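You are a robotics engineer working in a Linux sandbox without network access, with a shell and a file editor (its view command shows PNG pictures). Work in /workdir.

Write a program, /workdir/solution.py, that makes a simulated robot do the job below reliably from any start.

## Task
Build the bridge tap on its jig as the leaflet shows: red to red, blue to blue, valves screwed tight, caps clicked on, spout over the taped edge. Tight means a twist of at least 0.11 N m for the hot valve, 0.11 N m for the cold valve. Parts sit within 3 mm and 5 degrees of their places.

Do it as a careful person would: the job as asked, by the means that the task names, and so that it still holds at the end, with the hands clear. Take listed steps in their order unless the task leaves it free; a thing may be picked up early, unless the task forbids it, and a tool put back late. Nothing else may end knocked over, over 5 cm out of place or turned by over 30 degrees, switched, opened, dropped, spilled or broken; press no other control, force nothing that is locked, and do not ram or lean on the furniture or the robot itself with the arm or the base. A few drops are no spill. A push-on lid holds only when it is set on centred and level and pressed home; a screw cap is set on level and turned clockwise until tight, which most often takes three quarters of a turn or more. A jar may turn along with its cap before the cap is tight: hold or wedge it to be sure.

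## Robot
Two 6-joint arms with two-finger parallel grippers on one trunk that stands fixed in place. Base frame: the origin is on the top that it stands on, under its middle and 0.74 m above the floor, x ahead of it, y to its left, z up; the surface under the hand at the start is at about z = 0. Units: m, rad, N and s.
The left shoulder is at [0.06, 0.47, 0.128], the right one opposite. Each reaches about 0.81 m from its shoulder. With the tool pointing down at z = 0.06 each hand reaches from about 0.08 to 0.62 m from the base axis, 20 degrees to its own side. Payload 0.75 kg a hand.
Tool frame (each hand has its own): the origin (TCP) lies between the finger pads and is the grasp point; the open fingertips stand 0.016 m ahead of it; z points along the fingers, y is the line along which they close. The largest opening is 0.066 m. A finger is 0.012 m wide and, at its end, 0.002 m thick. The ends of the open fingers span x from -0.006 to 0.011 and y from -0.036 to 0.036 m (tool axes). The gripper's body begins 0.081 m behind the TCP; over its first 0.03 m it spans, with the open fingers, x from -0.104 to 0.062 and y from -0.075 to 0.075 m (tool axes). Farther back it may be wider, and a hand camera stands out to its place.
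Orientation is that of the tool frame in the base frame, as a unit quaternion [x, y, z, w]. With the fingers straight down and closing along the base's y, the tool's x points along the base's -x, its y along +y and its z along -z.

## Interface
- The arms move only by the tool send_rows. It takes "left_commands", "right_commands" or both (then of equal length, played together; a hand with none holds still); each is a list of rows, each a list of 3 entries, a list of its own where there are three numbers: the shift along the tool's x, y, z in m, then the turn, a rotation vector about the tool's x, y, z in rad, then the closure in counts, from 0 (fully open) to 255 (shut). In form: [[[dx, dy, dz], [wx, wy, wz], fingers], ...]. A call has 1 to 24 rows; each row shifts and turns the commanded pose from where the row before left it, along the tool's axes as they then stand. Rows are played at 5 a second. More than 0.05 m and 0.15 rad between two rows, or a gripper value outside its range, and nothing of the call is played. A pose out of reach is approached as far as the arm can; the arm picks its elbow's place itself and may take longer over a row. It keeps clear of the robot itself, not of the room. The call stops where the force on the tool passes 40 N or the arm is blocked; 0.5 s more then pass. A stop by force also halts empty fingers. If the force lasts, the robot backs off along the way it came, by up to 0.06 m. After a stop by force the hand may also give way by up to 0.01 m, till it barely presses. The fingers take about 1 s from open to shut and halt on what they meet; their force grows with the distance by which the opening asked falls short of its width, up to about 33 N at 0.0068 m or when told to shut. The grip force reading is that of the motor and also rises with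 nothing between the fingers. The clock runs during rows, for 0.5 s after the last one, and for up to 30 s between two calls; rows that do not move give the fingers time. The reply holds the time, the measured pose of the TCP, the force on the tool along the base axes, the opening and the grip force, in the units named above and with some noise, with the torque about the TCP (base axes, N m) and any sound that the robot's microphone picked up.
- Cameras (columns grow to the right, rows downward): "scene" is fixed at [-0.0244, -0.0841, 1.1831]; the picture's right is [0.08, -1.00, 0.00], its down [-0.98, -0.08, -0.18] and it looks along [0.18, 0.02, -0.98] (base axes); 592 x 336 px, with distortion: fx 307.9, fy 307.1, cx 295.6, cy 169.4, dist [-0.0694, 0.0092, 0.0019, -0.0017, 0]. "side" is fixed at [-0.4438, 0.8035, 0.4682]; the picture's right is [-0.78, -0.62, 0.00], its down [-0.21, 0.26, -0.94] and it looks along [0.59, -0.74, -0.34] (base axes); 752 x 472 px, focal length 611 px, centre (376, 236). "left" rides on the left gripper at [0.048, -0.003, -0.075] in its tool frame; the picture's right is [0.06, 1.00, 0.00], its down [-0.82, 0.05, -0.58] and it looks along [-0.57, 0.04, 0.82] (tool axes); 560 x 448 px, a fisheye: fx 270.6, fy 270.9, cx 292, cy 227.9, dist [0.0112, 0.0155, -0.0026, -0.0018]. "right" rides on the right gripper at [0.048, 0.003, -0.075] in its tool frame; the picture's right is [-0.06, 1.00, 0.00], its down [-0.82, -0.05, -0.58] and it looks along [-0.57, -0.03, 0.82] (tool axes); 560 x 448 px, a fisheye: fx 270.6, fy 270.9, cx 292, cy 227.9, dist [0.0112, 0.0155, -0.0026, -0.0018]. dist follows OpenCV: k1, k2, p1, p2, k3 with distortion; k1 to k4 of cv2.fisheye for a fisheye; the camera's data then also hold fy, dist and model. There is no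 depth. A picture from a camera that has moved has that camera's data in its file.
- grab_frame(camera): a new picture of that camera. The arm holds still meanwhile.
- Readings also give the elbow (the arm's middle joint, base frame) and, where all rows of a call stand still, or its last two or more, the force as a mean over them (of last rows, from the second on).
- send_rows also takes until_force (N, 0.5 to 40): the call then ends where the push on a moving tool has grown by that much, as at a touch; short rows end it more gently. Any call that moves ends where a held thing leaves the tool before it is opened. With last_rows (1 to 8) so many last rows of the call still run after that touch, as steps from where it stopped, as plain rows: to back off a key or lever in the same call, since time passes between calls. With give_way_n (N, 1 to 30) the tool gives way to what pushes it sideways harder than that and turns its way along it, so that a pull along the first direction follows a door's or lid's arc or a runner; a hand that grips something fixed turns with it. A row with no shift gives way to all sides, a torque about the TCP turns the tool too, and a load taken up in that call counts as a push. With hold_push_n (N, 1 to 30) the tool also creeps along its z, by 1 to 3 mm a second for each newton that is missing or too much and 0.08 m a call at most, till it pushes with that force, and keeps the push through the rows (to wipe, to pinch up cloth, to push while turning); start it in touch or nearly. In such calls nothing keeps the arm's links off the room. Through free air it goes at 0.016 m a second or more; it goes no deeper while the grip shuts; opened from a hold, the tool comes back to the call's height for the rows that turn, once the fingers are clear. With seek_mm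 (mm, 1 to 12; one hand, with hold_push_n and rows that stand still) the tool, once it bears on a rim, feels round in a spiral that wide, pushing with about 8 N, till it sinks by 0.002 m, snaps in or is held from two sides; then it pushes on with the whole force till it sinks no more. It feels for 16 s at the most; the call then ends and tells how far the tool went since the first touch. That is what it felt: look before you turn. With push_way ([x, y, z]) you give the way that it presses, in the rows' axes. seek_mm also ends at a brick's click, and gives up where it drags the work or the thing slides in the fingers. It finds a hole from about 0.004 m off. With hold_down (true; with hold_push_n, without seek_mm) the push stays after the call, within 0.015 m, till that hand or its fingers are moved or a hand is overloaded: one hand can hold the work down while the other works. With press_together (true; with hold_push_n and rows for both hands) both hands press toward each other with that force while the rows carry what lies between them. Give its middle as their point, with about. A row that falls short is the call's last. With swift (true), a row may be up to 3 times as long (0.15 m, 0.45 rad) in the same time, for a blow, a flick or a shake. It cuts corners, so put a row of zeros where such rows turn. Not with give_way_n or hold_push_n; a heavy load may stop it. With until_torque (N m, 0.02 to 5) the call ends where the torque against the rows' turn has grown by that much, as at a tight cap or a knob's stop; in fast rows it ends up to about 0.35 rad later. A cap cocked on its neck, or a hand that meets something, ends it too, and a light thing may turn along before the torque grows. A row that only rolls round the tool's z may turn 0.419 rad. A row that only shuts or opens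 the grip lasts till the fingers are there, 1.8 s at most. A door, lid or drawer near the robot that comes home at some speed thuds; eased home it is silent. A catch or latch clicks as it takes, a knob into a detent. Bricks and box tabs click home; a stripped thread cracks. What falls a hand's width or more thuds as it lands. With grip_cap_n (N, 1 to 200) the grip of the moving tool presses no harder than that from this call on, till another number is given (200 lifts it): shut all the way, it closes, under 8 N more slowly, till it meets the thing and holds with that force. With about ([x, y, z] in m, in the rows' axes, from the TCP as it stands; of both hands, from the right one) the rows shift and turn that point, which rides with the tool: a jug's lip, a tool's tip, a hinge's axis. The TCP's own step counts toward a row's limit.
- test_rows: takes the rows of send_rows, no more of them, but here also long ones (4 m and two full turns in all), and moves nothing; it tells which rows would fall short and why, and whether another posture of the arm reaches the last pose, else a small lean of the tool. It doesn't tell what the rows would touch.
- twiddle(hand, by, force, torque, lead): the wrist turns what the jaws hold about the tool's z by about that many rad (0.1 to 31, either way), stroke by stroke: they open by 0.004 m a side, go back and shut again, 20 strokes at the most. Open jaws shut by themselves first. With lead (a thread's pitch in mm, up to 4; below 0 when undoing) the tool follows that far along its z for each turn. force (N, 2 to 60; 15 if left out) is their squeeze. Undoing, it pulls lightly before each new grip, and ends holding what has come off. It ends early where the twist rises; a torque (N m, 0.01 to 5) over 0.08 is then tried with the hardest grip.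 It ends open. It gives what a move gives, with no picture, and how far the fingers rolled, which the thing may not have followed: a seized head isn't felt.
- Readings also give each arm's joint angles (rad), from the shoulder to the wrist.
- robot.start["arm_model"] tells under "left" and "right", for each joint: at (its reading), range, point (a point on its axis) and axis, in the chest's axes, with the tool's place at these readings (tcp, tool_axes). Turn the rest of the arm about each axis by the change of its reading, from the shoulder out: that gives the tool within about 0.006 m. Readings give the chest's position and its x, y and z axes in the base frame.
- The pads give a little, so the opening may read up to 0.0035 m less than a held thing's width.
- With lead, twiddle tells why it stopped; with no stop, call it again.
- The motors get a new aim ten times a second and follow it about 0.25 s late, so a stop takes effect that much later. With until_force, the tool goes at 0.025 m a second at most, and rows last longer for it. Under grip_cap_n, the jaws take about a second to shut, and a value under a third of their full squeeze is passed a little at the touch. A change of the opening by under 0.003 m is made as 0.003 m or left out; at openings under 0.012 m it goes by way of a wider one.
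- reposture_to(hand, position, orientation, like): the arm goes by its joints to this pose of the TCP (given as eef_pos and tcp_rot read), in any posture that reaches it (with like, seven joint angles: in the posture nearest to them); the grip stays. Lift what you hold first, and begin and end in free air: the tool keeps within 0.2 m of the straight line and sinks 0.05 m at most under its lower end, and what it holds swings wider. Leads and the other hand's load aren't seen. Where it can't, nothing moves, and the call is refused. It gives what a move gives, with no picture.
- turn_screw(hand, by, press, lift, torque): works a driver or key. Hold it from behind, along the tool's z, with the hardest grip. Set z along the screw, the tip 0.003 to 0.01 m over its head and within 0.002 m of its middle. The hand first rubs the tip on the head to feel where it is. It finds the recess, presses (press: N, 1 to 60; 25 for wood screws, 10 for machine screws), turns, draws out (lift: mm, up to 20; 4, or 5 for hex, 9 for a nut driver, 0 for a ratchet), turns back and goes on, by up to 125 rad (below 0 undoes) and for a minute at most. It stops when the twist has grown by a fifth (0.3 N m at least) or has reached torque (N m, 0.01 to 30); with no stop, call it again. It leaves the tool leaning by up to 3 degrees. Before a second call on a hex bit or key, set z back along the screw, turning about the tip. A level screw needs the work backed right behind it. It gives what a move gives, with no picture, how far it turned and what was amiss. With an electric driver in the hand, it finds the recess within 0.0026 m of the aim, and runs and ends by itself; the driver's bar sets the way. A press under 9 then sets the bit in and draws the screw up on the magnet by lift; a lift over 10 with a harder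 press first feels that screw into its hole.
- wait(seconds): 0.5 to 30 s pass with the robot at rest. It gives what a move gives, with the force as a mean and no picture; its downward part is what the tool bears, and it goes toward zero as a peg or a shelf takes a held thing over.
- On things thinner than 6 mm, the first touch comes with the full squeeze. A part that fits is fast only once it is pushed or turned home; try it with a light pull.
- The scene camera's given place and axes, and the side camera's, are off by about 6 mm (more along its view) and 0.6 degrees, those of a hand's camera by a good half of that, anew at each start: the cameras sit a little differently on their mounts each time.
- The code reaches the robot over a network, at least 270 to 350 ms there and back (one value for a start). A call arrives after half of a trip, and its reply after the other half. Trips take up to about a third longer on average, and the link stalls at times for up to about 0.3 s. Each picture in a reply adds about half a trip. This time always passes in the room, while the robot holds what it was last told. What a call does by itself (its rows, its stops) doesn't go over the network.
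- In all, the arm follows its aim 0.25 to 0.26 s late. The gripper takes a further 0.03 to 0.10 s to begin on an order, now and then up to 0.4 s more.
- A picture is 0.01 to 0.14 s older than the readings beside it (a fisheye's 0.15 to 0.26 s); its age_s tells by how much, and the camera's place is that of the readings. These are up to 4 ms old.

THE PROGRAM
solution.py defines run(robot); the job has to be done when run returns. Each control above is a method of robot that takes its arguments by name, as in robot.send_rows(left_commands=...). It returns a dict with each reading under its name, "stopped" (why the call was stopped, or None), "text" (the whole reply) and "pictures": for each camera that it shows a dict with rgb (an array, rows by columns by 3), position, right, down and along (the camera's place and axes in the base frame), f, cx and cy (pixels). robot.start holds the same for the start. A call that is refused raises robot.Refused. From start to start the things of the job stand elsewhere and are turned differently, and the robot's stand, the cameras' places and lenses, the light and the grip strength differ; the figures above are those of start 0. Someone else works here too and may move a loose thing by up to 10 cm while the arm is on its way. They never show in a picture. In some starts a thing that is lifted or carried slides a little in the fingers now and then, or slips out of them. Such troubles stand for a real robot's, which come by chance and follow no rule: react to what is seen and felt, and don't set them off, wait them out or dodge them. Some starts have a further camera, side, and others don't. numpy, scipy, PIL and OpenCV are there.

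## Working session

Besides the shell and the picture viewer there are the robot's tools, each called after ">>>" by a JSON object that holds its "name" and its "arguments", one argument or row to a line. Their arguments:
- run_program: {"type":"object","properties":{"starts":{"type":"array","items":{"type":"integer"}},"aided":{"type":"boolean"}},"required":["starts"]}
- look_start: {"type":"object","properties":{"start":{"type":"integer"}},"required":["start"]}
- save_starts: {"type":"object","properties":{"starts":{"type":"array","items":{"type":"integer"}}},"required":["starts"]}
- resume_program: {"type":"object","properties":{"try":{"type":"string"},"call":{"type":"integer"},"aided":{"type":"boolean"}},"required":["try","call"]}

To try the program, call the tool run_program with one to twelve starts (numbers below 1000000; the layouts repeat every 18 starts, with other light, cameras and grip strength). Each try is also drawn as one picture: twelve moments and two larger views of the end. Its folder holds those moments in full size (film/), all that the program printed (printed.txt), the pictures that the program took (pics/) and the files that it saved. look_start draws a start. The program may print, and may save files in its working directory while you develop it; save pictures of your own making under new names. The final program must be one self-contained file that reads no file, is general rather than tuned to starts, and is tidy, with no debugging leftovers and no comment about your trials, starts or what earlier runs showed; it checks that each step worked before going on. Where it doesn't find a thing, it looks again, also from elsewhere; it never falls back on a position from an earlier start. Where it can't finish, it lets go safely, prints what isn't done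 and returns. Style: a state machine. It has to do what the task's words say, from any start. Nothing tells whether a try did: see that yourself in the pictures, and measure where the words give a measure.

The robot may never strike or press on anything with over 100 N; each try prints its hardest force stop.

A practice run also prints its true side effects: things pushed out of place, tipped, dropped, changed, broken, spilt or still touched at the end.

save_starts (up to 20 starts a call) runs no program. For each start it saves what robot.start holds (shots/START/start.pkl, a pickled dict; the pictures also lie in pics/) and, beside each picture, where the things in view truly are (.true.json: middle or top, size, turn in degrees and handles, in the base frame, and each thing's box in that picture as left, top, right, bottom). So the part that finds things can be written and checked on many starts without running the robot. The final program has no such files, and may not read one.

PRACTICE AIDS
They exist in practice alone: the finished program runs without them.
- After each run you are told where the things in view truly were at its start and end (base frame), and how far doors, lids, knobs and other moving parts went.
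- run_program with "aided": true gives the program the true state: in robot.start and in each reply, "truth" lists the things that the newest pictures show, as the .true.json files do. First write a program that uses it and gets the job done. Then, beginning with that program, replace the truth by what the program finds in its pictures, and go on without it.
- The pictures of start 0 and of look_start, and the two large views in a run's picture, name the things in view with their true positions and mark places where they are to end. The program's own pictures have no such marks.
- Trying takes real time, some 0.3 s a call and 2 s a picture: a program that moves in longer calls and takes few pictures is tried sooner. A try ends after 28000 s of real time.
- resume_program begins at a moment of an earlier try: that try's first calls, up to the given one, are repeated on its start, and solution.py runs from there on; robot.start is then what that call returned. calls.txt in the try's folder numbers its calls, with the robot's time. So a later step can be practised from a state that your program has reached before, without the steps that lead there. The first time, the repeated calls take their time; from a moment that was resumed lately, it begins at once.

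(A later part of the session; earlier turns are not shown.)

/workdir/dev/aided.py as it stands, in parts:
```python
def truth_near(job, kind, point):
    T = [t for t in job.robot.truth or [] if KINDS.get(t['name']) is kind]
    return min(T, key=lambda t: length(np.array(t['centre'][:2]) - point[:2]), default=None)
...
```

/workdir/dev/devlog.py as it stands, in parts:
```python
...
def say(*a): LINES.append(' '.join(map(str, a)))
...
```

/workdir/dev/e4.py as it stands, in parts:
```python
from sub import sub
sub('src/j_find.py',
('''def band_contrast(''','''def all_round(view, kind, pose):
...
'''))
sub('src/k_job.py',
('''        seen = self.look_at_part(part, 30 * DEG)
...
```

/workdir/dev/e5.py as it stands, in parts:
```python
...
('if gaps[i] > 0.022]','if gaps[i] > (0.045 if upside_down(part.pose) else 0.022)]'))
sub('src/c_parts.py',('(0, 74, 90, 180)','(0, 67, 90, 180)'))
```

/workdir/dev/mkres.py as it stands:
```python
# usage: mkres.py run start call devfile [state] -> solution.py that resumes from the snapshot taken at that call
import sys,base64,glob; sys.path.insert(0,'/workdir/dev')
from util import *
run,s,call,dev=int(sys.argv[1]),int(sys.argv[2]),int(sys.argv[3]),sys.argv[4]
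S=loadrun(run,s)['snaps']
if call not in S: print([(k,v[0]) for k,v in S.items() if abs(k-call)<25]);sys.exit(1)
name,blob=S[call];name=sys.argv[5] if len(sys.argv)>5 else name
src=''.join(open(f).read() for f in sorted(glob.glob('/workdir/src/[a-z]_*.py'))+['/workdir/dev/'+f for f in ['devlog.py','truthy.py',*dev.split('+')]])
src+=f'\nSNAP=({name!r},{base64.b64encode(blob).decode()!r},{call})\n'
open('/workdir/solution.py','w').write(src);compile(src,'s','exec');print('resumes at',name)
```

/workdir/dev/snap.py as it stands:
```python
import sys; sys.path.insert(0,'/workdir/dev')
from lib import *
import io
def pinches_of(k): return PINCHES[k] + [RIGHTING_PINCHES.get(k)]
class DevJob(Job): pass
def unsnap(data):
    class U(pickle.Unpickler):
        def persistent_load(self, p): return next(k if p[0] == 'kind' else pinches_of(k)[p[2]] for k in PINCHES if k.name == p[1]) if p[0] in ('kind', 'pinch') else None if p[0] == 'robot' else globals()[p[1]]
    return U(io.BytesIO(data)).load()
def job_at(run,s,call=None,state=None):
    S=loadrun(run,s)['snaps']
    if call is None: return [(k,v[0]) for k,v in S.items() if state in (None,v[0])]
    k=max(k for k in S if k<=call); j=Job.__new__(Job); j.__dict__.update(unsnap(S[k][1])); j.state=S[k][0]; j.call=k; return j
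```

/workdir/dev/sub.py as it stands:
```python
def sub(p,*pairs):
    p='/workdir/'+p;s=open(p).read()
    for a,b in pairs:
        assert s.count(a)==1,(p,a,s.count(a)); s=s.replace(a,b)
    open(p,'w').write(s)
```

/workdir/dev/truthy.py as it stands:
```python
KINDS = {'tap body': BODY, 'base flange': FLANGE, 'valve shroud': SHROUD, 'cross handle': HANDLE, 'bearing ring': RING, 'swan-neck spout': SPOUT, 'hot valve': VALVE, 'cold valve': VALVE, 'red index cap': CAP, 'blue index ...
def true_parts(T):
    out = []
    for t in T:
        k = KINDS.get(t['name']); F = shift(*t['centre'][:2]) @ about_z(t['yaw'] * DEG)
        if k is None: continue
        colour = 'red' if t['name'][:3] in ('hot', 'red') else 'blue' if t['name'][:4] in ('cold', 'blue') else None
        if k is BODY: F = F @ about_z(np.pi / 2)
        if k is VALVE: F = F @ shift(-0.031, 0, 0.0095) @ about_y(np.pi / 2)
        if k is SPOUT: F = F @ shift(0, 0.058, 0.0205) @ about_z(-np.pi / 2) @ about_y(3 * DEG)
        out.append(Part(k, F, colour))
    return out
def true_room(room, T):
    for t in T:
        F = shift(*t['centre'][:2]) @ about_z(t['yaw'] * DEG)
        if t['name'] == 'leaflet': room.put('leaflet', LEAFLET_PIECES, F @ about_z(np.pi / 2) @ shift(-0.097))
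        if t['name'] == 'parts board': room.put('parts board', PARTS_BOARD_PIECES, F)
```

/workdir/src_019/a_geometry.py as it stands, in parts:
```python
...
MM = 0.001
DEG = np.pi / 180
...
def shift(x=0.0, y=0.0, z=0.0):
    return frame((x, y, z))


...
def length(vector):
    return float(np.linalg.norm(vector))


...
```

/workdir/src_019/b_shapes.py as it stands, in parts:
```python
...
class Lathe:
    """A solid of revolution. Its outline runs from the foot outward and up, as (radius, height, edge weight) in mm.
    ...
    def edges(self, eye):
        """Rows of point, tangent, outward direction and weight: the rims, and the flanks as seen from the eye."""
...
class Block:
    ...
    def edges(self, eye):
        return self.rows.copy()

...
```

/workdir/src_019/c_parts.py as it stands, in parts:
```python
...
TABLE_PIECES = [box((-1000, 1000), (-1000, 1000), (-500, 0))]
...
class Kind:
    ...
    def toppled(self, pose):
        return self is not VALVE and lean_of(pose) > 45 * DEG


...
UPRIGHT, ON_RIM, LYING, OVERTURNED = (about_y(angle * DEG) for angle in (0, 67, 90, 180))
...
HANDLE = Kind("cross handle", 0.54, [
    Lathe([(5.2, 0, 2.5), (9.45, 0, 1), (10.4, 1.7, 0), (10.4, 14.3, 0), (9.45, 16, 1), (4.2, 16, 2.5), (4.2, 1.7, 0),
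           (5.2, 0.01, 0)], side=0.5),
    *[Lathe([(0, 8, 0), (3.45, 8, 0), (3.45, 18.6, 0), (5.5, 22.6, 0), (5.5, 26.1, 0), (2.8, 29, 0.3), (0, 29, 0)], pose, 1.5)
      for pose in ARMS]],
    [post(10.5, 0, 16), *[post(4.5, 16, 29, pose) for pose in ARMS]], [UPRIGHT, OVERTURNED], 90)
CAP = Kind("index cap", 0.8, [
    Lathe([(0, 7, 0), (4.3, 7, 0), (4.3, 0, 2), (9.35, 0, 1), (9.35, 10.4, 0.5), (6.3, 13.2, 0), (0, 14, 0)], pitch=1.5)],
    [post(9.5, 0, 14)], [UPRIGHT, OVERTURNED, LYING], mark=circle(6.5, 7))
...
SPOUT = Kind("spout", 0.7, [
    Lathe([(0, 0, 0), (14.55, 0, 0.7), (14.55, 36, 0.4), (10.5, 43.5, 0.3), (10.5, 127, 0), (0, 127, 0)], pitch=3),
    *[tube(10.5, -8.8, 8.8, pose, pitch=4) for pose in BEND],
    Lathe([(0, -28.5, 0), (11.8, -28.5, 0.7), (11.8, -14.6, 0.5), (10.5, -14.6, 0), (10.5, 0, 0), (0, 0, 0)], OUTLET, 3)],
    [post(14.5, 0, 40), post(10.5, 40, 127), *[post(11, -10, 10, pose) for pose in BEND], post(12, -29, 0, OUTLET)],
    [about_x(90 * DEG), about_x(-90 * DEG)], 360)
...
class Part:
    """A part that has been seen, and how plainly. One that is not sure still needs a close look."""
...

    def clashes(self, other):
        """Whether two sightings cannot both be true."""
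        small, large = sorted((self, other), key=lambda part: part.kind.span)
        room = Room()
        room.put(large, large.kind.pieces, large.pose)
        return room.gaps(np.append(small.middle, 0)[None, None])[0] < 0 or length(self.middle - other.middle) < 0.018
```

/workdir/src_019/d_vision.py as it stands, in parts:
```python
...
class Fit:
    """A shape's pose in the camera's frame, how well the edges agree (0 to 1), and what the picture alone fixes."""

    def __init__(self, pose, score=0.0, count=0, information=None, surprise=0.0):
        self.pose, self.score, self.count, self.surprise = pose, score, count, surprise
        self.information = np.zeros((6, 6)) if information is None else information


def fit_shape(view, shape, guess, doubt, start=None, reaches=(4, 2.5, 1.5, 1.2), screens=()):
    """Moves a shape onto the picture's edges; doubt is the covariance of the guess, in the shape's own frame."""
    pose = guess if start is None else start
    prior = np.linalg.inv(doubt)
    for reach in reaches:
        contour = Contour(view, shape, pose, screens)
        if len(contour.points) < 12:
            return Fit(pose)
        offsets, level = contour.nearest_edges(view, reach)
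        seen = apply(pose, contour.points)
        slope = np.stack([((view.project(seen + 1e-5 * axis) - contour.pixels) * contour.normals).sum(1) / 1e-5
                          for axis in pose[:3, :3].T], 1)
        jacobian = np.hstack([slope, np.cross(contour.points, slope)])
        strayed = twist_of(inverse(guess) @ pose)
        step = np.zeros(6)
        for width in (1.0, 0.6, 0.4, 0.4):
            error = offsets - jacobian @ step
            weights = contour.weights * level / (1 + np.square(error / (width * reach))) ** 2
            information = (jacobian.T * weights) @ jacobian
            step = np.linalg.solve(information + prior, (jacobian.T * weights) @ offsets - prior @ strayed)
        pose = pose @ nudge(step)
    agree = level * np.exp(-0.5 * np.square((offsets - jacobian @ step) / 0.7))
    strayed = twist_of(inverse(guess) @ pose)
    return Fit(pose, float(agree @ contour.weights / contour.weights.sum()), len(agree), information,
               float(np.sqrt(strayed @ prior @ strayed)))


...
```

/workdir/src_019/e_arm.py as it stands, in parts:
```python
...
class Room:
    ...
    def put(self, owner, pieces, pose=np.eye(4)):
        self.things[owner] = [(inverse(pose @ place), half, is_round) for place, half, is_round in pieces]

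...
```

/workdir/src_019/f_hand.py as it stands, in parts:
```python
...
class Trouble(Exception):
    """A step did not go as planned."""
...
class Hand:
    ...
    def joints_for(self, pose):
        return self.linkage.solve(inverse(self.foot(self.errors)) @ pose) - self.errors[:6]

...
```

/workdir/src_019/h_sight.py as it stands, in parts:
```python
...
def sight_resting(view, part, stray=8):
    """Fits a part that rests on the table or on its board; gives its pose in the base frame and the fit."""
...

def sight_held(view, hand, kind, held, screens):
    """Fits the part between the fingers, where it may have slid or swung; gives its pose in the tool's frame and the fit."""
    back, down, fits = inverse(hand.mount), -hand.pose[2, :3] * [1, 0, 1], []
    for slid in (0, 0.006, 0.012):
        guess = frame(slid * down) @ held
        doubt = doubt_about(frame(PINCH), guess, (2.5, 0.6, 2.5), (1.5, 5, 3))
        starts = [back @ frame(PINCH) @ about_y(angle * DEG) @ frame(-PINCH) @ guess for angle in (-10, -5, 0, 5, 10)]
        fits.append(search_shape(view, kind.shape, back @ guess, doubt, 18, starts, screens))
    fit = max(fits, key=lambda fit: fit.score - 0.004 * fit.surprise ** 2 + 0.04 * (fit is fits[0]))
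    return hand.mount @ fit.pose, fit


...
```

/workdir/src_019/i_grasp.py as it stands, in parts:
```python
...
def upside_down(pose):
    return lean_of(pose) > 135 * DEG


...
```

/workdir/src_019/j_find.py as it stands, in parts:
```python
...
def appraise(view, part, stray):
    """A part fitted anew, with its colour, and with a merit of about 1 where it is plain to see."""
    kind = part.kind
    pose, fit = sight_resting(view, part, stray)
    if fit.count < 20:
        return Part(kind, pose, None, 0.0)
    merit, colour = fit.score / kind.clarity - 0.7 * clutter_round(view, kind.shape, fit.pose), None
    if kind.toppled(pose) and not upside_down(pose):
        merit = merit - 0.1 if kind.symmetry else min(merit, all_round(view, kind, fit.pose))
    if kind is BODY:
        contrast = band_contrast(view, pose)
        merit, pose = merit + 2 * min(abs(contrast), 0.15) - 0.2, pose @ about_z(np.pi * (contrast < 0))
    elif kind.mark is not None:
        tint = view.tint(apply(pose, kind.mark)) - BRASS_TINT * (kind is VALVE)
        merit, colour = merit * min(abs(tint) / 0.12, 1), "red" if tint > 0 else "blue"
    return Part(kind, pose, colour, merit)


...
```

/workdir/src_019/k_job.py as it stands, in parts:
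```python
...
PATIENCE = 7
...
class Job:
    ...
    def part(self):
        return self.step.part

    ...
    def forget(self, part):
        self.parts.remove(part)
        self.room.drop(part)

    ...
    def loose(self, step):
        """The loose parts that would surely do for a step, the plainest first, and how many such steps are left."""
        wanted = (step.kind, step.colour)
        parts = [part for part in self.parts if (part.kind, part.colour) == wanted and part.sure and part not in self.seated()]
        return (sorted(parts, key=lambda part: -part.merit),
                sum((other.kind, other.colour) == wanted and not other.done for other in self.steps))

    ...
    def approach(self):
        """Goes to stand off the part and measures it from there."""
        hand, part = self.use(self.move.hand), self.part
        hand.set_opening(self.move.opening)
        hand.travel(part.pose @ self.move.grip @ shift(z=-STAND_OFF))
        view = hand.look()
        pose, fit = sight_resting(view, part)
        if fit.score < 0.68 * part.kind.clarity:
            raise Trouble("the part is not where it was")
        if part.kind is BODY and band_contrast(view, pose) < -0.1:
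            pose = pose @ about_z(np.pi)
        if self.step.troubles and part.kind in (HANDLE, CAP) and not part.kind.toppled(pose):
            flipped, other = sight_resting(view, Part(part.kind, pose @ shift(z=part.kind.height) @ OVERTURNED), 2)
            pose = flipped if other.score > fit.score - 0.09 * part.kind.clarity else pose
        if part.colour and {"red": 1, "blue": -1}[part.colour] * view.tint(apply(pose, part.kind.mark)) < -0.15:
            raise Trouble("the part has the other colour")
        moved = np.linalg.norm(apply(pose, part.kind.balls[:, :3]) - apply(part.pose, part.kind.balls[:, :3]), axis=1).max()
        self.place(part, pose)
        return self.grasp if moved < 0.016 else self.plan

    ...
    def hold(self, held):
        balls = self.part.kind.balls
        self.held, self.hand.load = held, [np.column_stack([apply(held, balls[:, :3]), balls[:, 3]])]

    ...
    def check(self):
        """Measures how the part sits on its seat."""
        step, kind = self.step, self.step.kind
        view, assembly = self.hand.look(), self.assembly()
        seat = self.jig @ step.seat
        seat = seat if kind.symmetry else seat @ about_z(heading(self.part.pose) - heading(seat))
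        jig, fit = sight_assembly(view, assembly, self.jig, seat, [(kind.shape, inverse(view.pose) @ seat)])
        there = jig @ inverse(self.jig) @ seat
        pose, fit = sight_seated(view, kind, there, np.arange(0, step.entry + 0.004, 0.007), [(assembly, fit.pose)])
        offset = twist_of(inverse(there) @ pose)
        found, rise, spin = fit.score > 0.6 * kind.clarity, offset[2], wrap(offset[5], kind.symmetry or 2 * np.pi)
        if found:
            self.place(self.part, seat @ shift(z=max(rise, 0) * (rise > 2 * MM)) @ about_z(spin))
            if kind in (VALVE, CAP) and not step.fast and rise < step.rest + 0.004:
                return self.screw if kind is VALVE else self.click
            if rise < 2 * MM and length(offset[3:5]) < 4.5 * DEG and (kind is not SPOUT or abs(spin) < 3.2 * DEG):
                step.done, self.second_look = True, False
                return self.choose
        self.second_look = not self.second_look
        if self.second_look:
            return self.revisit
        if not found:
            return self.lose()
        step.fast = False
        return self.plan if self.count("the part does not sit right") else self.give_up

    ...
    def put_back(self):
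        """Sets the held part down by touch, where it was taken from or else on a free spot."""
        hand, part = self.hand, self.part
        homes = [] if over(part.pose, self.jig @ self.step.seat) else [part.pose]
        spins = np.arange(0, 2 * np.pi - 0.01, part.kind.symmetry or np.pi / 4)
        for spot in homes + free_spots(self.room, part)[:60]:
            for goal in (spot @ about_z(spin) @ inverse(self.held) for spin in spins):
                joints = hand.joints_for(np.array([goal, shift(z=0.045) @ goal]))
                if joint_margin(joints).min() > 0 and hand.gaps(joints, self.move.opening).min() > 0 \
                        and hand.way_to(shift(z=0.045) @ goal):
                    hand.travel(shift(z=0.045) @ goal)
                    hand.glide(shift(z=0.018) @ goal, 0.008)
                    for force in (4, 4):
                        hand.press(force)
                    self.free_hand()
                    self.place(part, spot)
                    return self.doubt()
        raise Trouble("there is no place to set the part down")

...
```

```bash
cd /workdir && cat dev/sub.py && cat > dev/ed1.py <<'E'
from sub import sub
S='/workdir/src/'
sub(S+'c_parts.py',
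('''    Lathe([(0, 7, 0), (4.3, 7, 0), (4.3, 0, 2), (9.35, 0, 1), (9.35, 10.4, 0.5), (6.3, 13.2, 0), (0, 14, 0)], pitch=1.5)],''',
 '''    Lathe([(0, 7, 0), (4, 7, 0), (4, 1, 1), (5, 0, 2), (9.35, 0, 1), (9.35, 10.4, 0.5), (6.3, 13.2, 0), (0, 14, 0)], pitch=1.5)],'''),
('''[None, None])[0] < 0 or length''','''[None, None])[0] < 0.005 or length'''),
('''    def clashes(self, other):''','''    def turned_over(self):
        return Part(self.kind, self.pose @ shift(z=self.kind.height) @ OVERTURNED, self.colour)

    def clashes(self, other):'''))
sub(S+'d_vision.py',
('''    """A shape's pose in the camera's frame, how well the edges agree (0 to 1), and what the picture alone fixes."""

    def __init__(self, pose, score=0.0, count=0, information=None, surprise=0.0):
        self.pose, self.score, self.count, self.surprise = pose, score, count, surprise
''','''    """A shape's pose in the camera's frame, how well the edges agree (0 to 1), and what the picture alone fixes.

    The evidence grows with each edge point that agrees, so it can be compared between poses that show different edges."""

    def __init__(self, pose, score=0.0, count=0, information=None, surprise=0.0, evidence=0.0):
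        self.pose, self.score, self.count, self.surprise, self.evidence = pose, score, count, surprise, evidence
'''),
('''               float(np.sqrt(strayed @ prior @ strayed)))''','''               float(np.sqrt(strayed @ prior @ strayed)), float((agree - 0.45) @ contour.weights))'''))
sub(S+'h_sight.py',
('''def sight_held(''','''def right_way_up(view, part, fit):
    """The pose and fit of a cap or handle, or those of the same part turned over if the hole in its foot says so."""
    pose, other = sight_resting(view, part.turned_over(), 3)
    better = other.evidence > fit.evidence + 1 if part.kind is CAP else other.score > fit.score - 0.05 and upside_down(pose)
    return (pose, other) if better else (part.pose, fit)


def sight_held('''))
sub(S+'j_find.py',
('''    pose, fit = sight_resting(view, part, stray)
    if fit.count < 20:''','''    pose, fit = sight_resting(view, part, stray)
    if kind is CAP and kind.toppled(pose):
        pose, fit = right_way_up(view, Part(kind, pose), fit)
    if fit.count < 20:'''))
sub(S+'k_job.py',
('''        pose, fit = sight_resting(view, part)
        if fit.score < 0.68''','''        pose, fit = sight_resting(view, part)
        if part.kind is CAP or part.kind is HANDLE and any(step.troubles for step in self.steps if step.kind is HANDLE):
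            pose, fit = right_way_up(view, Part(part.kind, pose), fit)
        if fit.score < 0.68'''),
('''        if self.step.troubles and part.kind in (HANDLE, CAP) and not part.kind.toppled(pose):
            flipped, other = sight_resting(view, Part(part.kind, pose @ shift(z=part.kind.height) @ OVERTURNED), 2)
            pose = flipped if other.score > fit.score - 0.09 * part.kind.clarity else pose
''',''),
('''            if rise < 2 * MM and length(offset[3:5]) < 4.5 * DEG and (kind is not SPOUT or abs(spin) < 3.2 * DEG):''',
 '''            square = abs(spin) < 3.2 * DEG or kind not in (SPOUT, HANDLE) or kind is HANDLE and step.troubles > PATIENCE - 3
            if rise < 2 * MM and length(offset[3:5]) < 4.5 * DEG and square:'''),
('''                joints = hand.joints_for(np.array([goal, shift(z=0.045) @ goal]))''',
 '''                joints = hand.joints_for(np.array([shift(z=0.012) @ goal, shift(z=0.045) @ goal]))'''))
E
cd dev && python3 ed1.py && python3 q2.py | awk '{print $1,$2,$7,$10,$11}' | head -32 | paste - - - -
```

```text
def sub(p,*pairs):
    p='/workdir/'+p;s=open(p).read()
    for a,b in pairs:
        assert s.count(a)==1,(p,a,s.count(a)); s=s.replace(a,b)
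    open(p,'w').write(s)Traceback (most recent call last):
  File "/workdir/dev/ed1.py", line 3, in <module>
    sub(S+'c_parts.py',
    ~~~^^^^^^^^^^^^^^^^
    ('''    Lathe([(0, 7, 0), (4.3, 7, 0), (4.3, 0, 2), (9.35, 0, 1), (9.35, 10.4, 0.5), (6.3, 13.2, 0), (0, 14, 0)], pitch=1.5)],''',
    ^^^^^^^^^^^^^^^^^^^^^^^^^^^^^^^^^^^^^^^^^^^^^^^^^^^^^^^^^^^^^^^^^^^^^^^^^^^^^^^^^^^^^^^^^^^^^^^^^^^^^^^^^^^^^^^^^^^^^^^^^^^^^^^^^^
    ...<4 lines>...
    
    
        def clashes(self, other):'''))
        ^^^^^^^^^^^^^^^^^^^^^^^^^^^^^^
  File "/workdir/dev/sub.py", line 2, in sub
    p='/workdir/'+p;s=open(p).read()
                      ~~~~^^^
FileNotFoundError: [Errno 2] No such file or directory: '/workdir//workdir/src/c_parts.py'
```

```bash
cd /workdir/dev && sed -i "s#^S='/workdir/src/'#S='src/'#" ed1.py && python3 ed1.py && python3 q2.py | awk '{print $1,$2,$7,$10,$11}' | head -32 | paste - - - - ; python3 - <<'E'
from snap import *
class ToppleJob(Job): pass
print(job_at(19,63)[-75:])
E
```

```text
19 951 90 90 0.90	19 970 0 0 0.94	19 976 0 0 0.90	19 1009 180 179 0.86
19 1027 90 90 0.75	19 1030 90 89 0.72	19 1053 180 179 0.79	19 1057 180 179 0.80
19 1077 90 89 0.74	19 1080 90 89 0.76	19 1104 180 179 0.78	19 1107 180 179 0.73
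tp 182 90 94 0.88	tp 184 90 2 0.85	tp 186 90 91 0.90	tp 188 90 94 0.78
tp 190 90 90 0.93	tp 192 90 90 0.93	tp 250 90 92 0.90	tp 252 90 91 0.82
tp 254 90 89 0.77	tp 256 90 87 0.90	tp 258 90 90 0.71	tp 260 90 90 0.74
tp 298 90 90 0.79	tp 322 180 0 0.97	tp 324 180 0 0.98	tp 326 180 0 0.83
tp 328 180 0 0.81	tp 330 180 0 0.85	tp 332 180 0 0.82	63 392 0 0 0.94
[(1142, 'withdraw'), (1144, 'align'), (1147, 'enter'), (1150, 'withdraw'), (1152, 'align'), (1160, 'enter'), (1163, 'withdraw'), (1165, 'align'), (1173, 'enter'), (1176, 'withdraw'), (1178, 'recover'), (1179, 'bring'), (1180, 'align'), (1185, 'enter'), (1188, 'withdraw'), (1190, 'align'), (1194, 'enter'), (1197, 'withdraw'), (1199, 'align'), (1205, 'enter'), (1208, 'withdraw'), (1210, 'align'), (1213, 'enter'), (1216, 'withdraw'), (1218, 'align'), (1221, 'enter'), (1224, 'withdraw'), (1226, 'align'), (1233, 'enter'), (1236, 'withdraw'), (1238, 'recover'), (1239, 'recover'), (1240, 'bring'), (1241, 'align'), (1244, 'enter'), (1247, 'withdraw'), (1249, 'align'), (1252, 'enter'), (1255, 'withdraw'), (1257, 'align'), (1265, 'enter'), (1268, 'withdraw'), (1270, 'align'), (1276, 'enter'), (1279, 'withdraw'), (1281, 'align'), (1286, 'enter'), (1289, 'withdraw'), (1291, 'align'), (1299, 'enter'), (1302, 'withdraw'), (1304, 'recover'), (1305, 'recover'), (1306, 'bring'), (1307, 'align'), (1310, 'enter'), (1313, 'withdraw'), (1316, 'align'), (1324, 'enter'), (1327, 'withdraw'), (1329, 'align'), (1332, 'enter'), (1335, 'withdraw'), (1338, 'align'), (1345, 'enter'), (1348, 'withdraw'), (1350, 'align'), (1353, 'enter'), (1356, 'withdraw'), (1358, 'align'), (1366, 'enter'), (1369, 'withdraw'), (1371, 'recover'), (1372, 'give_up'), (1373, 'finish')]
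```

```bash
cd /workdir && python3 dev/mkres.py 19 63 1238 aided.py
```

```text
resumes at recover
```

>>> {"name": "resume_program", "arguments": {
  "try": "019_start63",
  "call": 1238,
  "aided": true
}}

```text
start 63: the program ran to its end; ended at 2585 s after 25 calls; force stops 9, the hardest at 50 N; side effects: none; picture: runs/020_start63/film.png
truly, at the start (base frame, m): tap body middle [0.312, 0.455, 0.061], turned -85.0 degrees; base flange middle [0.091, 0.061, 0.008], turned 21.0 degrees; valve shroud middle [0.353, 0.188, 0.012], turned 109.0 degrees; cross handle middle [0.457, -0.05, 0.008], turned 100.0 degrees; base flange middle [0.451, 0.166, 0.008], turned -58.0 degrees; valve shroud middle [0.189, 0.036, 0.012], turned 102.0 degrees; cross handle middle [0.153, -0.058, 0.008], turned 100.0 degrees; bearing ring middle [0.484, 0.083, 0.005], turned -82.0 degrees; swan-neck spout middle [0.391, -0.324, 0.116], turned -86.0 degrees; hot valve middle [0.425, -0.488, 0.01], turned -107.0 degrees; red index cap middle [0.274, -0.331, 0.007], turned 141.0 degrees; cold valve middle [0.095, -0.141, 0.01], turned -55.0 degrees; blue index cap middle [0.164, 0.088, 0.007], turned 56.0 degrees; parts board middle [0.405, -0.268, 0.025], turned -86.0 degrees; leaflet middle [0.653, -0.043, 0.133], turned -91.0 degrees
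truly, at the end (base frame, m): 
index cap (blue): the right arm did not arrive (it fell short)
index cap (blue): the right arm did not arrive (it fell short)
index cap (blue): the right arm did not arrive (it fell short)
index cap (blue): the right arm did not arrive (it fell short)
index cap (blue): the right arm did not arrive (it fell short)
Not done: index cap (blue), bearing ring, spout
```

```bash
cd /workdir; cat runs/020_start63/trace.txt | cut -c1-220; cat runs/020_start63/calls.txt | tail -30 | cut -c1-200
```

```text
[1238 t=0] recover:index cap (blue)
  #1239 {} ['stops so far: 9, the hardest at 50 N'] F=[0.4, 0.3, 0.5] w=0.0 z=0.4394
[1239 t=2524] put_back:index cap (blue)
  #1240 {} ['stops so far: 9, the hardest at 50 N'] F=[0.3, -1.3, -2.0] w=0.0 z=0.3882
  #1241 {} ['right hand out of reach, approached as far as the arm can: row 13 (row 13: the arm would meet the other arm; short by 0.015 m and 0.017 rad)', 'stops so far: 9, the hardest at 50 N'] F=[-0.1, -2.2, -0.7] w=0
  TROUBLE the right arm did not arrive (it fell short)
[1241 t=2532] recover:index cap (blue)
  #1242 {} ['stops so far: 9, the hardest at 50 N'] F=[-0.2, -3.4, 0.3] w=0.0338 z=0.13
  #1243 {} ['stops so far: 9, the hardest at 50 N'] F=[-0.7, 0.6, -1.4] w=0.0338 z=0.1733
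[1243 t=2536] search:index cap (blue)
  #1244 {} ['stops so far: 9, the hardest at 50 N'] F=[0.5, 0.2, -1.7] w=0.0661 z=0.1743
  #1245 {} ['stops so far: 9, the hardest at 50 N'] F=[-0.2, -4.7, -2.7] w=0.0661 z=0.2298
  #1246 view at [141.1 -54.9 305.9] 238 spots 1 kinds 0.9 s
  #1246 SEEN index cap blue [ 98.3 142.8   7. ] lean 0 merit 1.09 kept  
  #1246 SEEN index cap red [133.3  -0.1   9.5] lean 85 merit 0.87 kept  
[1246 t=2541] examine:index cap (blue)
  #1247 {} ['right hand out of reach, approached as far as the arm can: row 9 (row 9: the arm would meet the other arm; short by 0.008 m and 0.017 rad)', 'the left upper arm leant on something, up to 6 N', 'stops so far:
  #1248 view at [171.6  76.4 148.9] 9 spots 6 kinds 0.5 s
  #1248 fit index cap 0.86 n=68 sur=0.2 d=[-0.8 -1.8  0.1] r=[-0. -0. -0.]
  #1248 SEEN index cap blue [ 97.5 141.    7. ] lean 0 merit 1.04 ignored  
  #1248 SEEN index cap blue [ 97.5 141.    7.1] lean 0 merit 1.04 kept sure 
[1248 t=2545] plan:index cap (blue)
  right tilt 10 price 0.6 final True w 19+15
[1248 t=2545] approach:index cap (blue)
  #1249 {} ['the left upper arm leant on something, up to 6 N', 'stops so far: 9, the hardest at 50 N'] F=[-2.4, -10.4, 2.9] w=0.0338 z=0.1091
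  #1250 {} ['right hand out of reach, approached as far as the arm can: row 1 (row 1: the arm would meet the other arm; short by 0.009 m and 0.052 rad)', 'the left upper arm leant on something, up to 5 N', 'stops so far:
  TROUBLE the right arm did not arrive (it fell short)
[1250 t=2550] recover:index cap (blue)
  #1251 {} ['the left upper arm leant on something, up to 5 N', 'stops so far: 9, the hardest at 50 N'] F=[0.6, 2.6, -0.8] w=0.0338 z=0.1399
[1251 t=2552] search:index cap (blue)
  #1252 {} ['stops so far: 9, the hardest at 50 N'] F=[-1.0, -2.6, -2.0] w=0.0661 z=0.1412
  #1253 {} ['stops so far: 9, the hardest at 50 N'] F=[2.3, 6.8, 1.2] w=0.0661 z=0.183
  #1254 {} ['stops so far: 9, the hardest at 50 N'] F=[0.8, 4.5, 0.9] w=0.0661 z=0.2167
  #1255 view at [132.3  84.8 304.3] 331 spots 1 kinds 1.0 s
  #1255 SEEN index cap blue [ 98.6 141.7   7. ] lean 0 merit 1.07 kept  
  #1255 SEEN index cap red [133.2  -0.2   9.3] lean 83 merit 0.84 kept  
[1255 t=2562] examine:index cap (blue)
  #1256 {} ['right hand out of reach, approached as far as the arm can: row 11 (row 11: the arm would meet the other arm; short by 0.003 m and 0.052 rad)', 'stops so far: 9, the hardest at 50 N'] F=[-0.6, -7.0, -1.7] w=0
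  TROUBLE the right arm did not arrive (it fell short)
[1256 t=2567] recover:index cap (blue)
  #1257 {} ['stops so far: 9, the hardest at 50 N'] F=[-1.1, -2.5, -2.3] w=0.0661 z=0.1941
[1257 t=2569] examine:index cap (blue)
  #1258 {} ['right hand out of reach, approached as far as the arm can: row 2 (row 2: the arm would meet the other arm; short by 0.004 m and 0.035 rad)', 'stops so far: 9, the hardest at 50 N'] F=[-0.7, -7.9, -2.6] w=0.0
  TROUBLE the right arm did not arrive (it fell short)
[1258 t=2571] recover:index cap (blue)
  #1259 {} ['stops so far: 9, the hardest at 50 N'] F=[0.9, 7.7, 2.0] w=0.0661 z=0.2175
[1259 t=2573] examine:index cap (blue)
  #1260 {} ['right hand out of reach, approached as far as the arm can: row 4 (row 4: the arm would meet the other arm; short by 0.003 m and 0.052 rad)', 'stops so far: 9, the hardest at 50 N'] F=[-0.4, 1.1, 2.9] w=0.066
  TROUBLE the right arm did not arrive (it fell short)
[1260 t=2575] give_up:index cap (blue)
  #1261 {} ['stops so far: 9, the hardest at 50 N'] F=[-1.1, -8.7, -4.3] w=0.0661 z=0.239
[1261 t=2577] finish:index cap (blue)
  #1262 {} ['stops so far: 9, the hardest at 50 N'] F=[5.6, 3.5, 3.7] w=0.0661 z=0.3101
  #1263 {} ['stops so far: 9, the hardest at 50 N'] F=[3.8, -0.6, 2.6] w=0.0661 z=0.2965
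1234 2515.8 s send_rows
1235 2517.7 s send_rows
1236 2518.1 s grab_frame
1237 2520.3 s send_rows
1238 2521.9 s send_rows
1239 2523.5 s send_rows
1240 2529.0 s send_rows
1241 2532.5 s send_rows
1242 2534.0 s send_rows
1243 2536.0 s send_rows
1244 2538.0 s send_rows
1245 2540.9 s send_rows
1246 2541.2 s grab_frame
1247 2545.2 s send_rows
1248 2545.7 s grab_frame
1249 2548.5 s send_rows
1250 2549.7 s send_rows
1251 2551.8 s send_rows
1252 2553.7 s send_rows
1253 2558.1 s send_rows
1254 2562.4 s send_rows
1255 2562.7 s grab_frame
1256 2567.1 s send_rows
1257 2569.2 s send_rows
1258 2570.7 s send_rows
1259 2572.7 s send_rows
1260 2574.6 s send_rows
1261 2576.6 s send_rows
1262 2580.9 s send_rows
1263 2585.0 s send_rows
```

View /workdir/runs/020_start63/film.png

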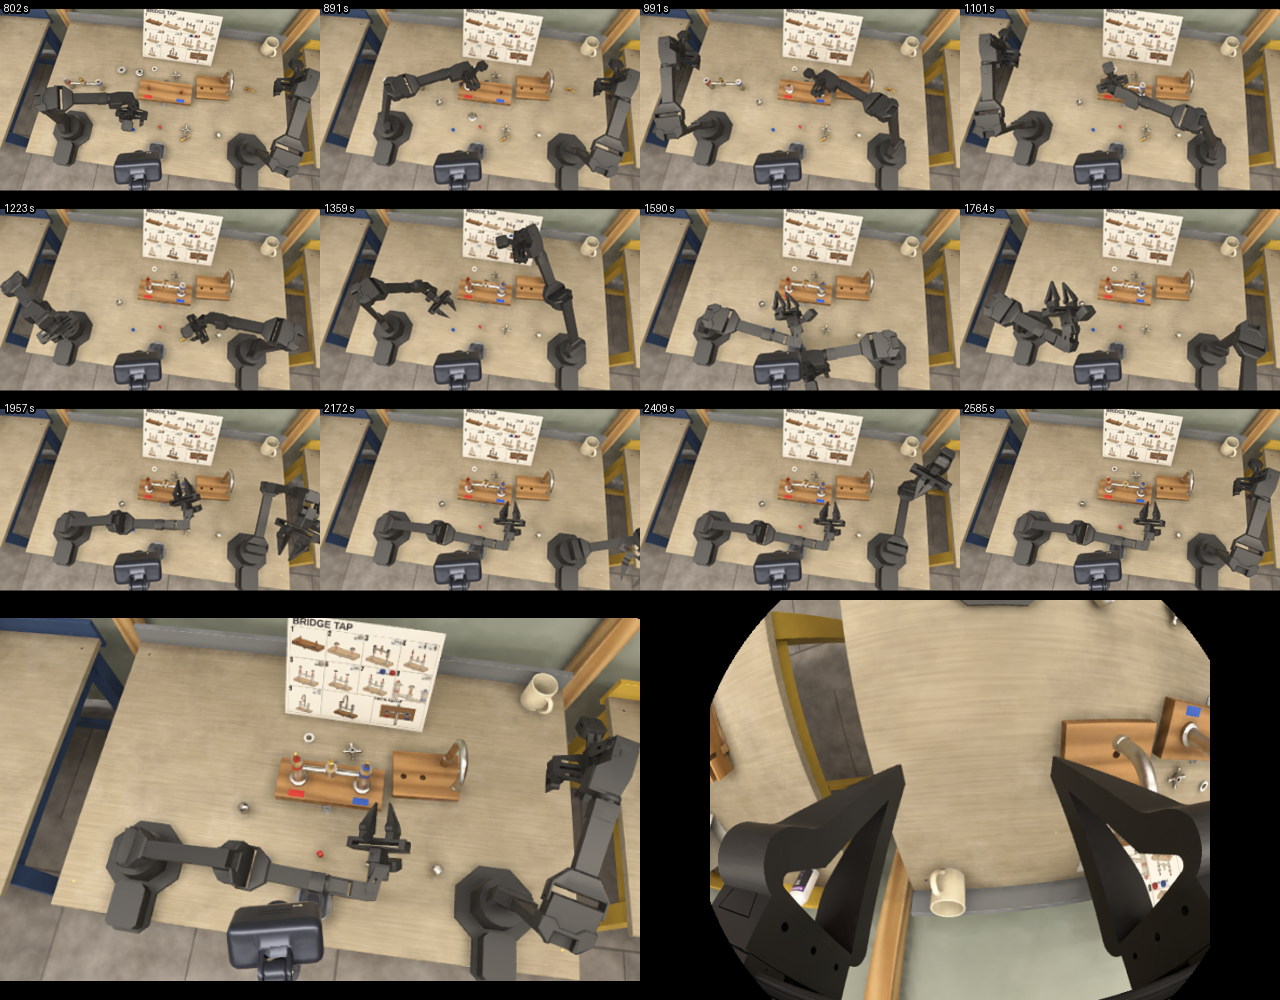

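```bash
cd /workdir && cat > dev/tr2.py <<'E'
QUEUE = [10, 9]
class CapJob(DevJob):
    tested = set()
    def choose(self):
        self.room.put("table", TABLE_PIECES)
        for part in [part for part in self.parts if not part.sure]: self.forget(part)
        if not QUEUE: say('QUEUE DONE'); return self.finish
        self.step, self.lost = self.steps[QUEUE[0]], None
        parts = self.loose(self.step)[0]
        self.step.part = parts[0] if parts else None
        if not parts: raise Trouble('not seen')
        return self.plan
    def bring(self):
        t = truth_near(self, self.part.kind, self.part.middle); say('  WOULD BRING', t and (t['name'], t['centre'], t['tilt']))
        self.hold(shift(z=-0.004) @ self.held)
        QUEUE.pop(0)
        return self.put_back
_resume = resume
def resume(robot):
    job = _resume(robot); job.__class__ = CapJob
    for s in job.steps: s.troubles, s.moves = 0, 0
    return job
E
python3 dev/mkres.py 17 63 332 aided.py+tr2.py choose
```

```text
resumes at choose
```

>>> {"name": "resume_program", "arguments": {
  "try": "017_start63",
  "call": 332,
  "aided": true
}}

```text
start 63: the program ran to its end; ended at 1030 s after 90 calls; force stops 0; side effects: none; picture: runs/021_start63/film.png
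truly, at the start (base frame, m): tap body middle [0.312, 0.455, 0.061], turned -85.0 degrees; base flange middle [0.091, 0.061, 0.008], turned 21.0 degrees; valve shroud middle [0.353, 0.188, 0.012], turned 109.0 degrees; cross handle middle [0.457, -0.05, 0.008], turned 100.0 degrees; base flange middle [0.451, 0.166, 0.008], turned -58.0 degrees; valve shroud middle [0.189, 0.036, 0.012], turned 102.0 degrees; cross handle middle [0.153, -0.058, 0.008], turned 100.0 degrees; bearing ring middle [0.484, 0.083, 0.005], turned -82.0 degrees; swan-neck spout middle [0.391, -0.324, 0.116], turned -86.0 degrees; hot valve middle [0.425, -0.488, 0.01], turned -107.0 degrees; red index cap middle [0.274, -0.331, 0.007], turned 141.0 degrees; cold valve middle [0.095, -0.141, 0.01], turned -55.0 degrees; blue index cap middle [0.164, 0.088, 0.007], turned 56.0 degrees; parts board middle [0.405, -0.268, 0.025], turned -86.0 degrees; leaflet middle [0.653, -0.043, 0.133], turned -91.0 degrees
truly, at the end (base frame, m): tap body middle [0.312, 0.455, 0.061], turned -85.0 degrees; base flange middle [0.448, 0.276, 0.008], turned 111.0 degrees; valve shroud middle [0.244, 0.246, 0.012], turned -34.0 degrees; cross handle middle [0.457, -0.05, 0.008], turned 100.0 degrees; base flange middle [0.451, 0.166, 0.008], turned -58.0 degrees; valve shroud middle [0.135, -0.313, 0.016], turned -45.0 degrees; cross handle middle [0.141, -0.139, 0.008], turned 86.0 degrees; bearing ring middle [0.484, 0.083, 0.005], turned -82.0 degrees; swan-neck spout middle [0.391, -0.324, 0.116], turned -86.0 degrees; hot valve middle [0.425, -0.488, 0.01], turned -107.0 degrees; red index cap middle [0.14, -0.002, 0.007], turned -24.0 degrees; cold valve middle [0.095, -0.141, 0.01], turned -55.0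 degrees; blue index cap middle [0.209, 0.033, 0.009], turned -45.0 degrees; parts board middle [0.405, -0.268, 0.025], turned -86.0 degrees
```

```bash
cd /workdir && grep -v "settle\|fit assembly" runs/021_start63/trace.txt | cut -c1-190
```

```text
[332 t=0] plan:index cap (blue)
  left tilt 135 price 4.0 final False w 19+15
[332 t=0] approach:index cap (blue)
  #336 fit index cap 0.82 n=104 sur=0.8 d=[ 0.6 -0.1  1.4] r=[ 1.1 -1.2 -0.1]
  #336 fit index cap 0.74 n=68 sur=0.5 d=[-0.9  0.9  0.1] r=[-0. -0. -0.]
[336 t=812] grasp:index cap (blue)
  width 17.5 F [ 1.2 -1.7 -1.7]
[342 t=823] set_down:index cap (blue)
  #345 fit index cap 0.73 n=91 sur=0.5 d=[-0.7 -0.4 -0.4] r=[ 0.7 -0.4 -0.4]
  #345 fit index cap 0.74 n=90 sur=2.3 d=[-0.6 -0.3  5.6] r=[ 0.6  0.  -0.5]
  #345 fit index cap 0.13 n=85 sur=2.7 d=[1.1 2.  6.1] r=[ 0.7  0.9 -0.9]
[351 t=840] examine:index cap (blue)
  #354 view at [154.9 -51.3 134. ] 9 spots 6 kinds 0.4 s
  #354 fit index cap 0.79 n=108 sur=0.2 d=[0.7 1.4 0.1] r=[ 0.1 -0.1  0.3]
  #354 fit index cap 0.92 n=68 sur=1.1 d=[-2.3 -2.  -0.6] r=[ 0.1 -0.1  0.4]
  #354 SEEN index cap blue [205.6  36.5   9.7] lean 90 merit 0.99 ignored  true 5 mm blue index cap tilt 90
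  #354 SEEN index cap blue [205.5  36.3  10. ] lean 90 merit 1.00 kept sure true 5 mm blue index cap tilt 90
[354 t=844] plan:index cap (blue)
  left tilt 50f price 11.9 final True w 19+15
[354 t=844] approach:index cap (blue)
  #358 fit index cap 0.93 n=69 sur=0.4 d=[ 1.   1.  -0.8] r=[-0.1  0.1 -0.8]
  #358 fit index cap 0.55 n=105 sur=1.1 d=[-2.3 -2.2  0.2] r=[ 0.  -0.   0.1]
[358 t=887] grasp:index cap (blue)
  width 17.5 F [-0.6  0.2 -2.3]
[365 t=899] bring:index cap (blue)
  WOULD BRING ('blue index cap', [0.209, 0.039, 0.051], 90)
[365 t=899] put_back:index cap (blue)
  #368 {'hold_push_n': 4} [] F=[1.4, -1.2, 2.3] w=0.0175 z=0.0147
  #369 {'hold_push_n': 4} [] F=[1.6, 0.2, 6.8] w=0.0175 z=0.0136
[371 t=911] examine:index cap (blue)
  #374 view at [282.2 102.5 133.1] 9 spots 6 kinds 0.9 s
  #374 fit index cap 0.92 n=71 sur=0.5 d=[-1.2 -5.3 -0.3] r=[ 0.4 -0.4 -0.2]
  #374 fit index cap 0.50 n=105 sur=1.1 d=[-2.4 -2.4  0.1] r=[ 0.1 -0.1  0. ]
  #374 SEEN index cap blue [205.5  32.    8.9] lean 89 merit 1.08 kept sure true 4 mm blue index cap tilt 90
  #374 SEEN index cap blue [205.7  32.2   9.2] lean 89 merit 1.06 ignored  true 3 mm blue index cap tilt 90
[374 t=915] plan:index cap (red)
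  right tilt 45f price 4.6 final False w 19+15
[374 t=915] approach:index cap (red)
  #380 fit index cap 0.91 n=68 sur=0.6 d=[-3.1 -2.4  0.6] r=[-0.2 -0.2 -0.2]
  #380 fit index cap 0.54 n=104 sur=0.9 d=[-1.8  1.9  0.4] r=[-0.3 -0.3 -0.3]
[380 t=937] grasp:index cap (red)
  width 17.9 F [-1.1 -1.6 -1.6]
[386 t=947] set_down:index cap (red)
  #389 fit index cap 0.82 n=55 sur=0.6 d=[ 0.2 -0.1  1.3] r=[ 0.1  0.3 -0.1]
  #389 fit index cap 0.69 n=51 sur=0.5 d=[-0.4  1.   0.5] r=[-0.2 -0.4  0.1]
  #389 fit index cap 0.63 n=57 sur=1.1 d=[-0.9  1.7  1.8] r=[ 0.4 -0.3  0.3]
[395 t=966] examine:index cap (red)
  #399 view at [148.8 -76.4 145.1] 9 spots 6 kinds 0.3 s
  #399 fit index cap 0.93 n=68 sur=0.1 d=[ 0.  -0.3 -0. ] r=[0. 0. 0.]
  #399 SEEN index cap red [135.   -0.3   7. ] lean 0 merit 1.16 ignored  true 3 mm red index cap tilt 0
  #399 SEEN index cap red [135.1  -0.3   7. ] lean 0 merit 1.17 kept sure true 3 mm red index cap tilt 0
[399 t=976] plan:index cap (red)
  left tilt 10 price 0.2 final True w 19+15
[399 t=976] approach:index cap (red)
  #405 fit index cap 0.88 n=68 sur=0.1 d=[0.3 0.3 0. ] r=[-0. -0.  0.]
  #405 fit index cap 0.49 n=104 sur=1.3 d=[-0.   0.6 -2.6] r=[-0.5 -0.2  0. ]
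[405 t=995] grasp:index cap (red)
  width 17.5 F [-0.8  1.7 -2.9]
[411 t=1006] bring:index cap (red)
  WOULD BRING ('red index cap', [0.138, 0.002, 0.049], 0)
[411 t=1006] put_back:index cap (red)
  #414 {'hold_push_n': 4} [] F=[-0.6, -0.6, 5.3] w=0.0175 z=0.0194
  #415 {'hold_push_n': 4} [] F=[0.1, -2.0, 5.3] w=0.0175 z=0.0192
[417 t=1018] examine:index cap (red)
  #420 view at [122.2  74.6 150. ] 9 spots 6 kinds 0.5 s
  #420 fit index cap 0.93 n=68 sur=0.3 d=[ 1.1 -3.5 -0.1] r=[-0. -0.  0.]
  #420 SEEN index cap red [136.5  -3.5   7. ] lean 0 merit 1.16 ignored  true 4 mm red index cap tilt 0
  #420 SEEN index cap red [136.5  -3.5   7. ] lean 0 merit 1.16 kept sure true 4 mm red index cap tilt 0
[420 t=1021] choose:index cap (red)
QUEUE DONE
```

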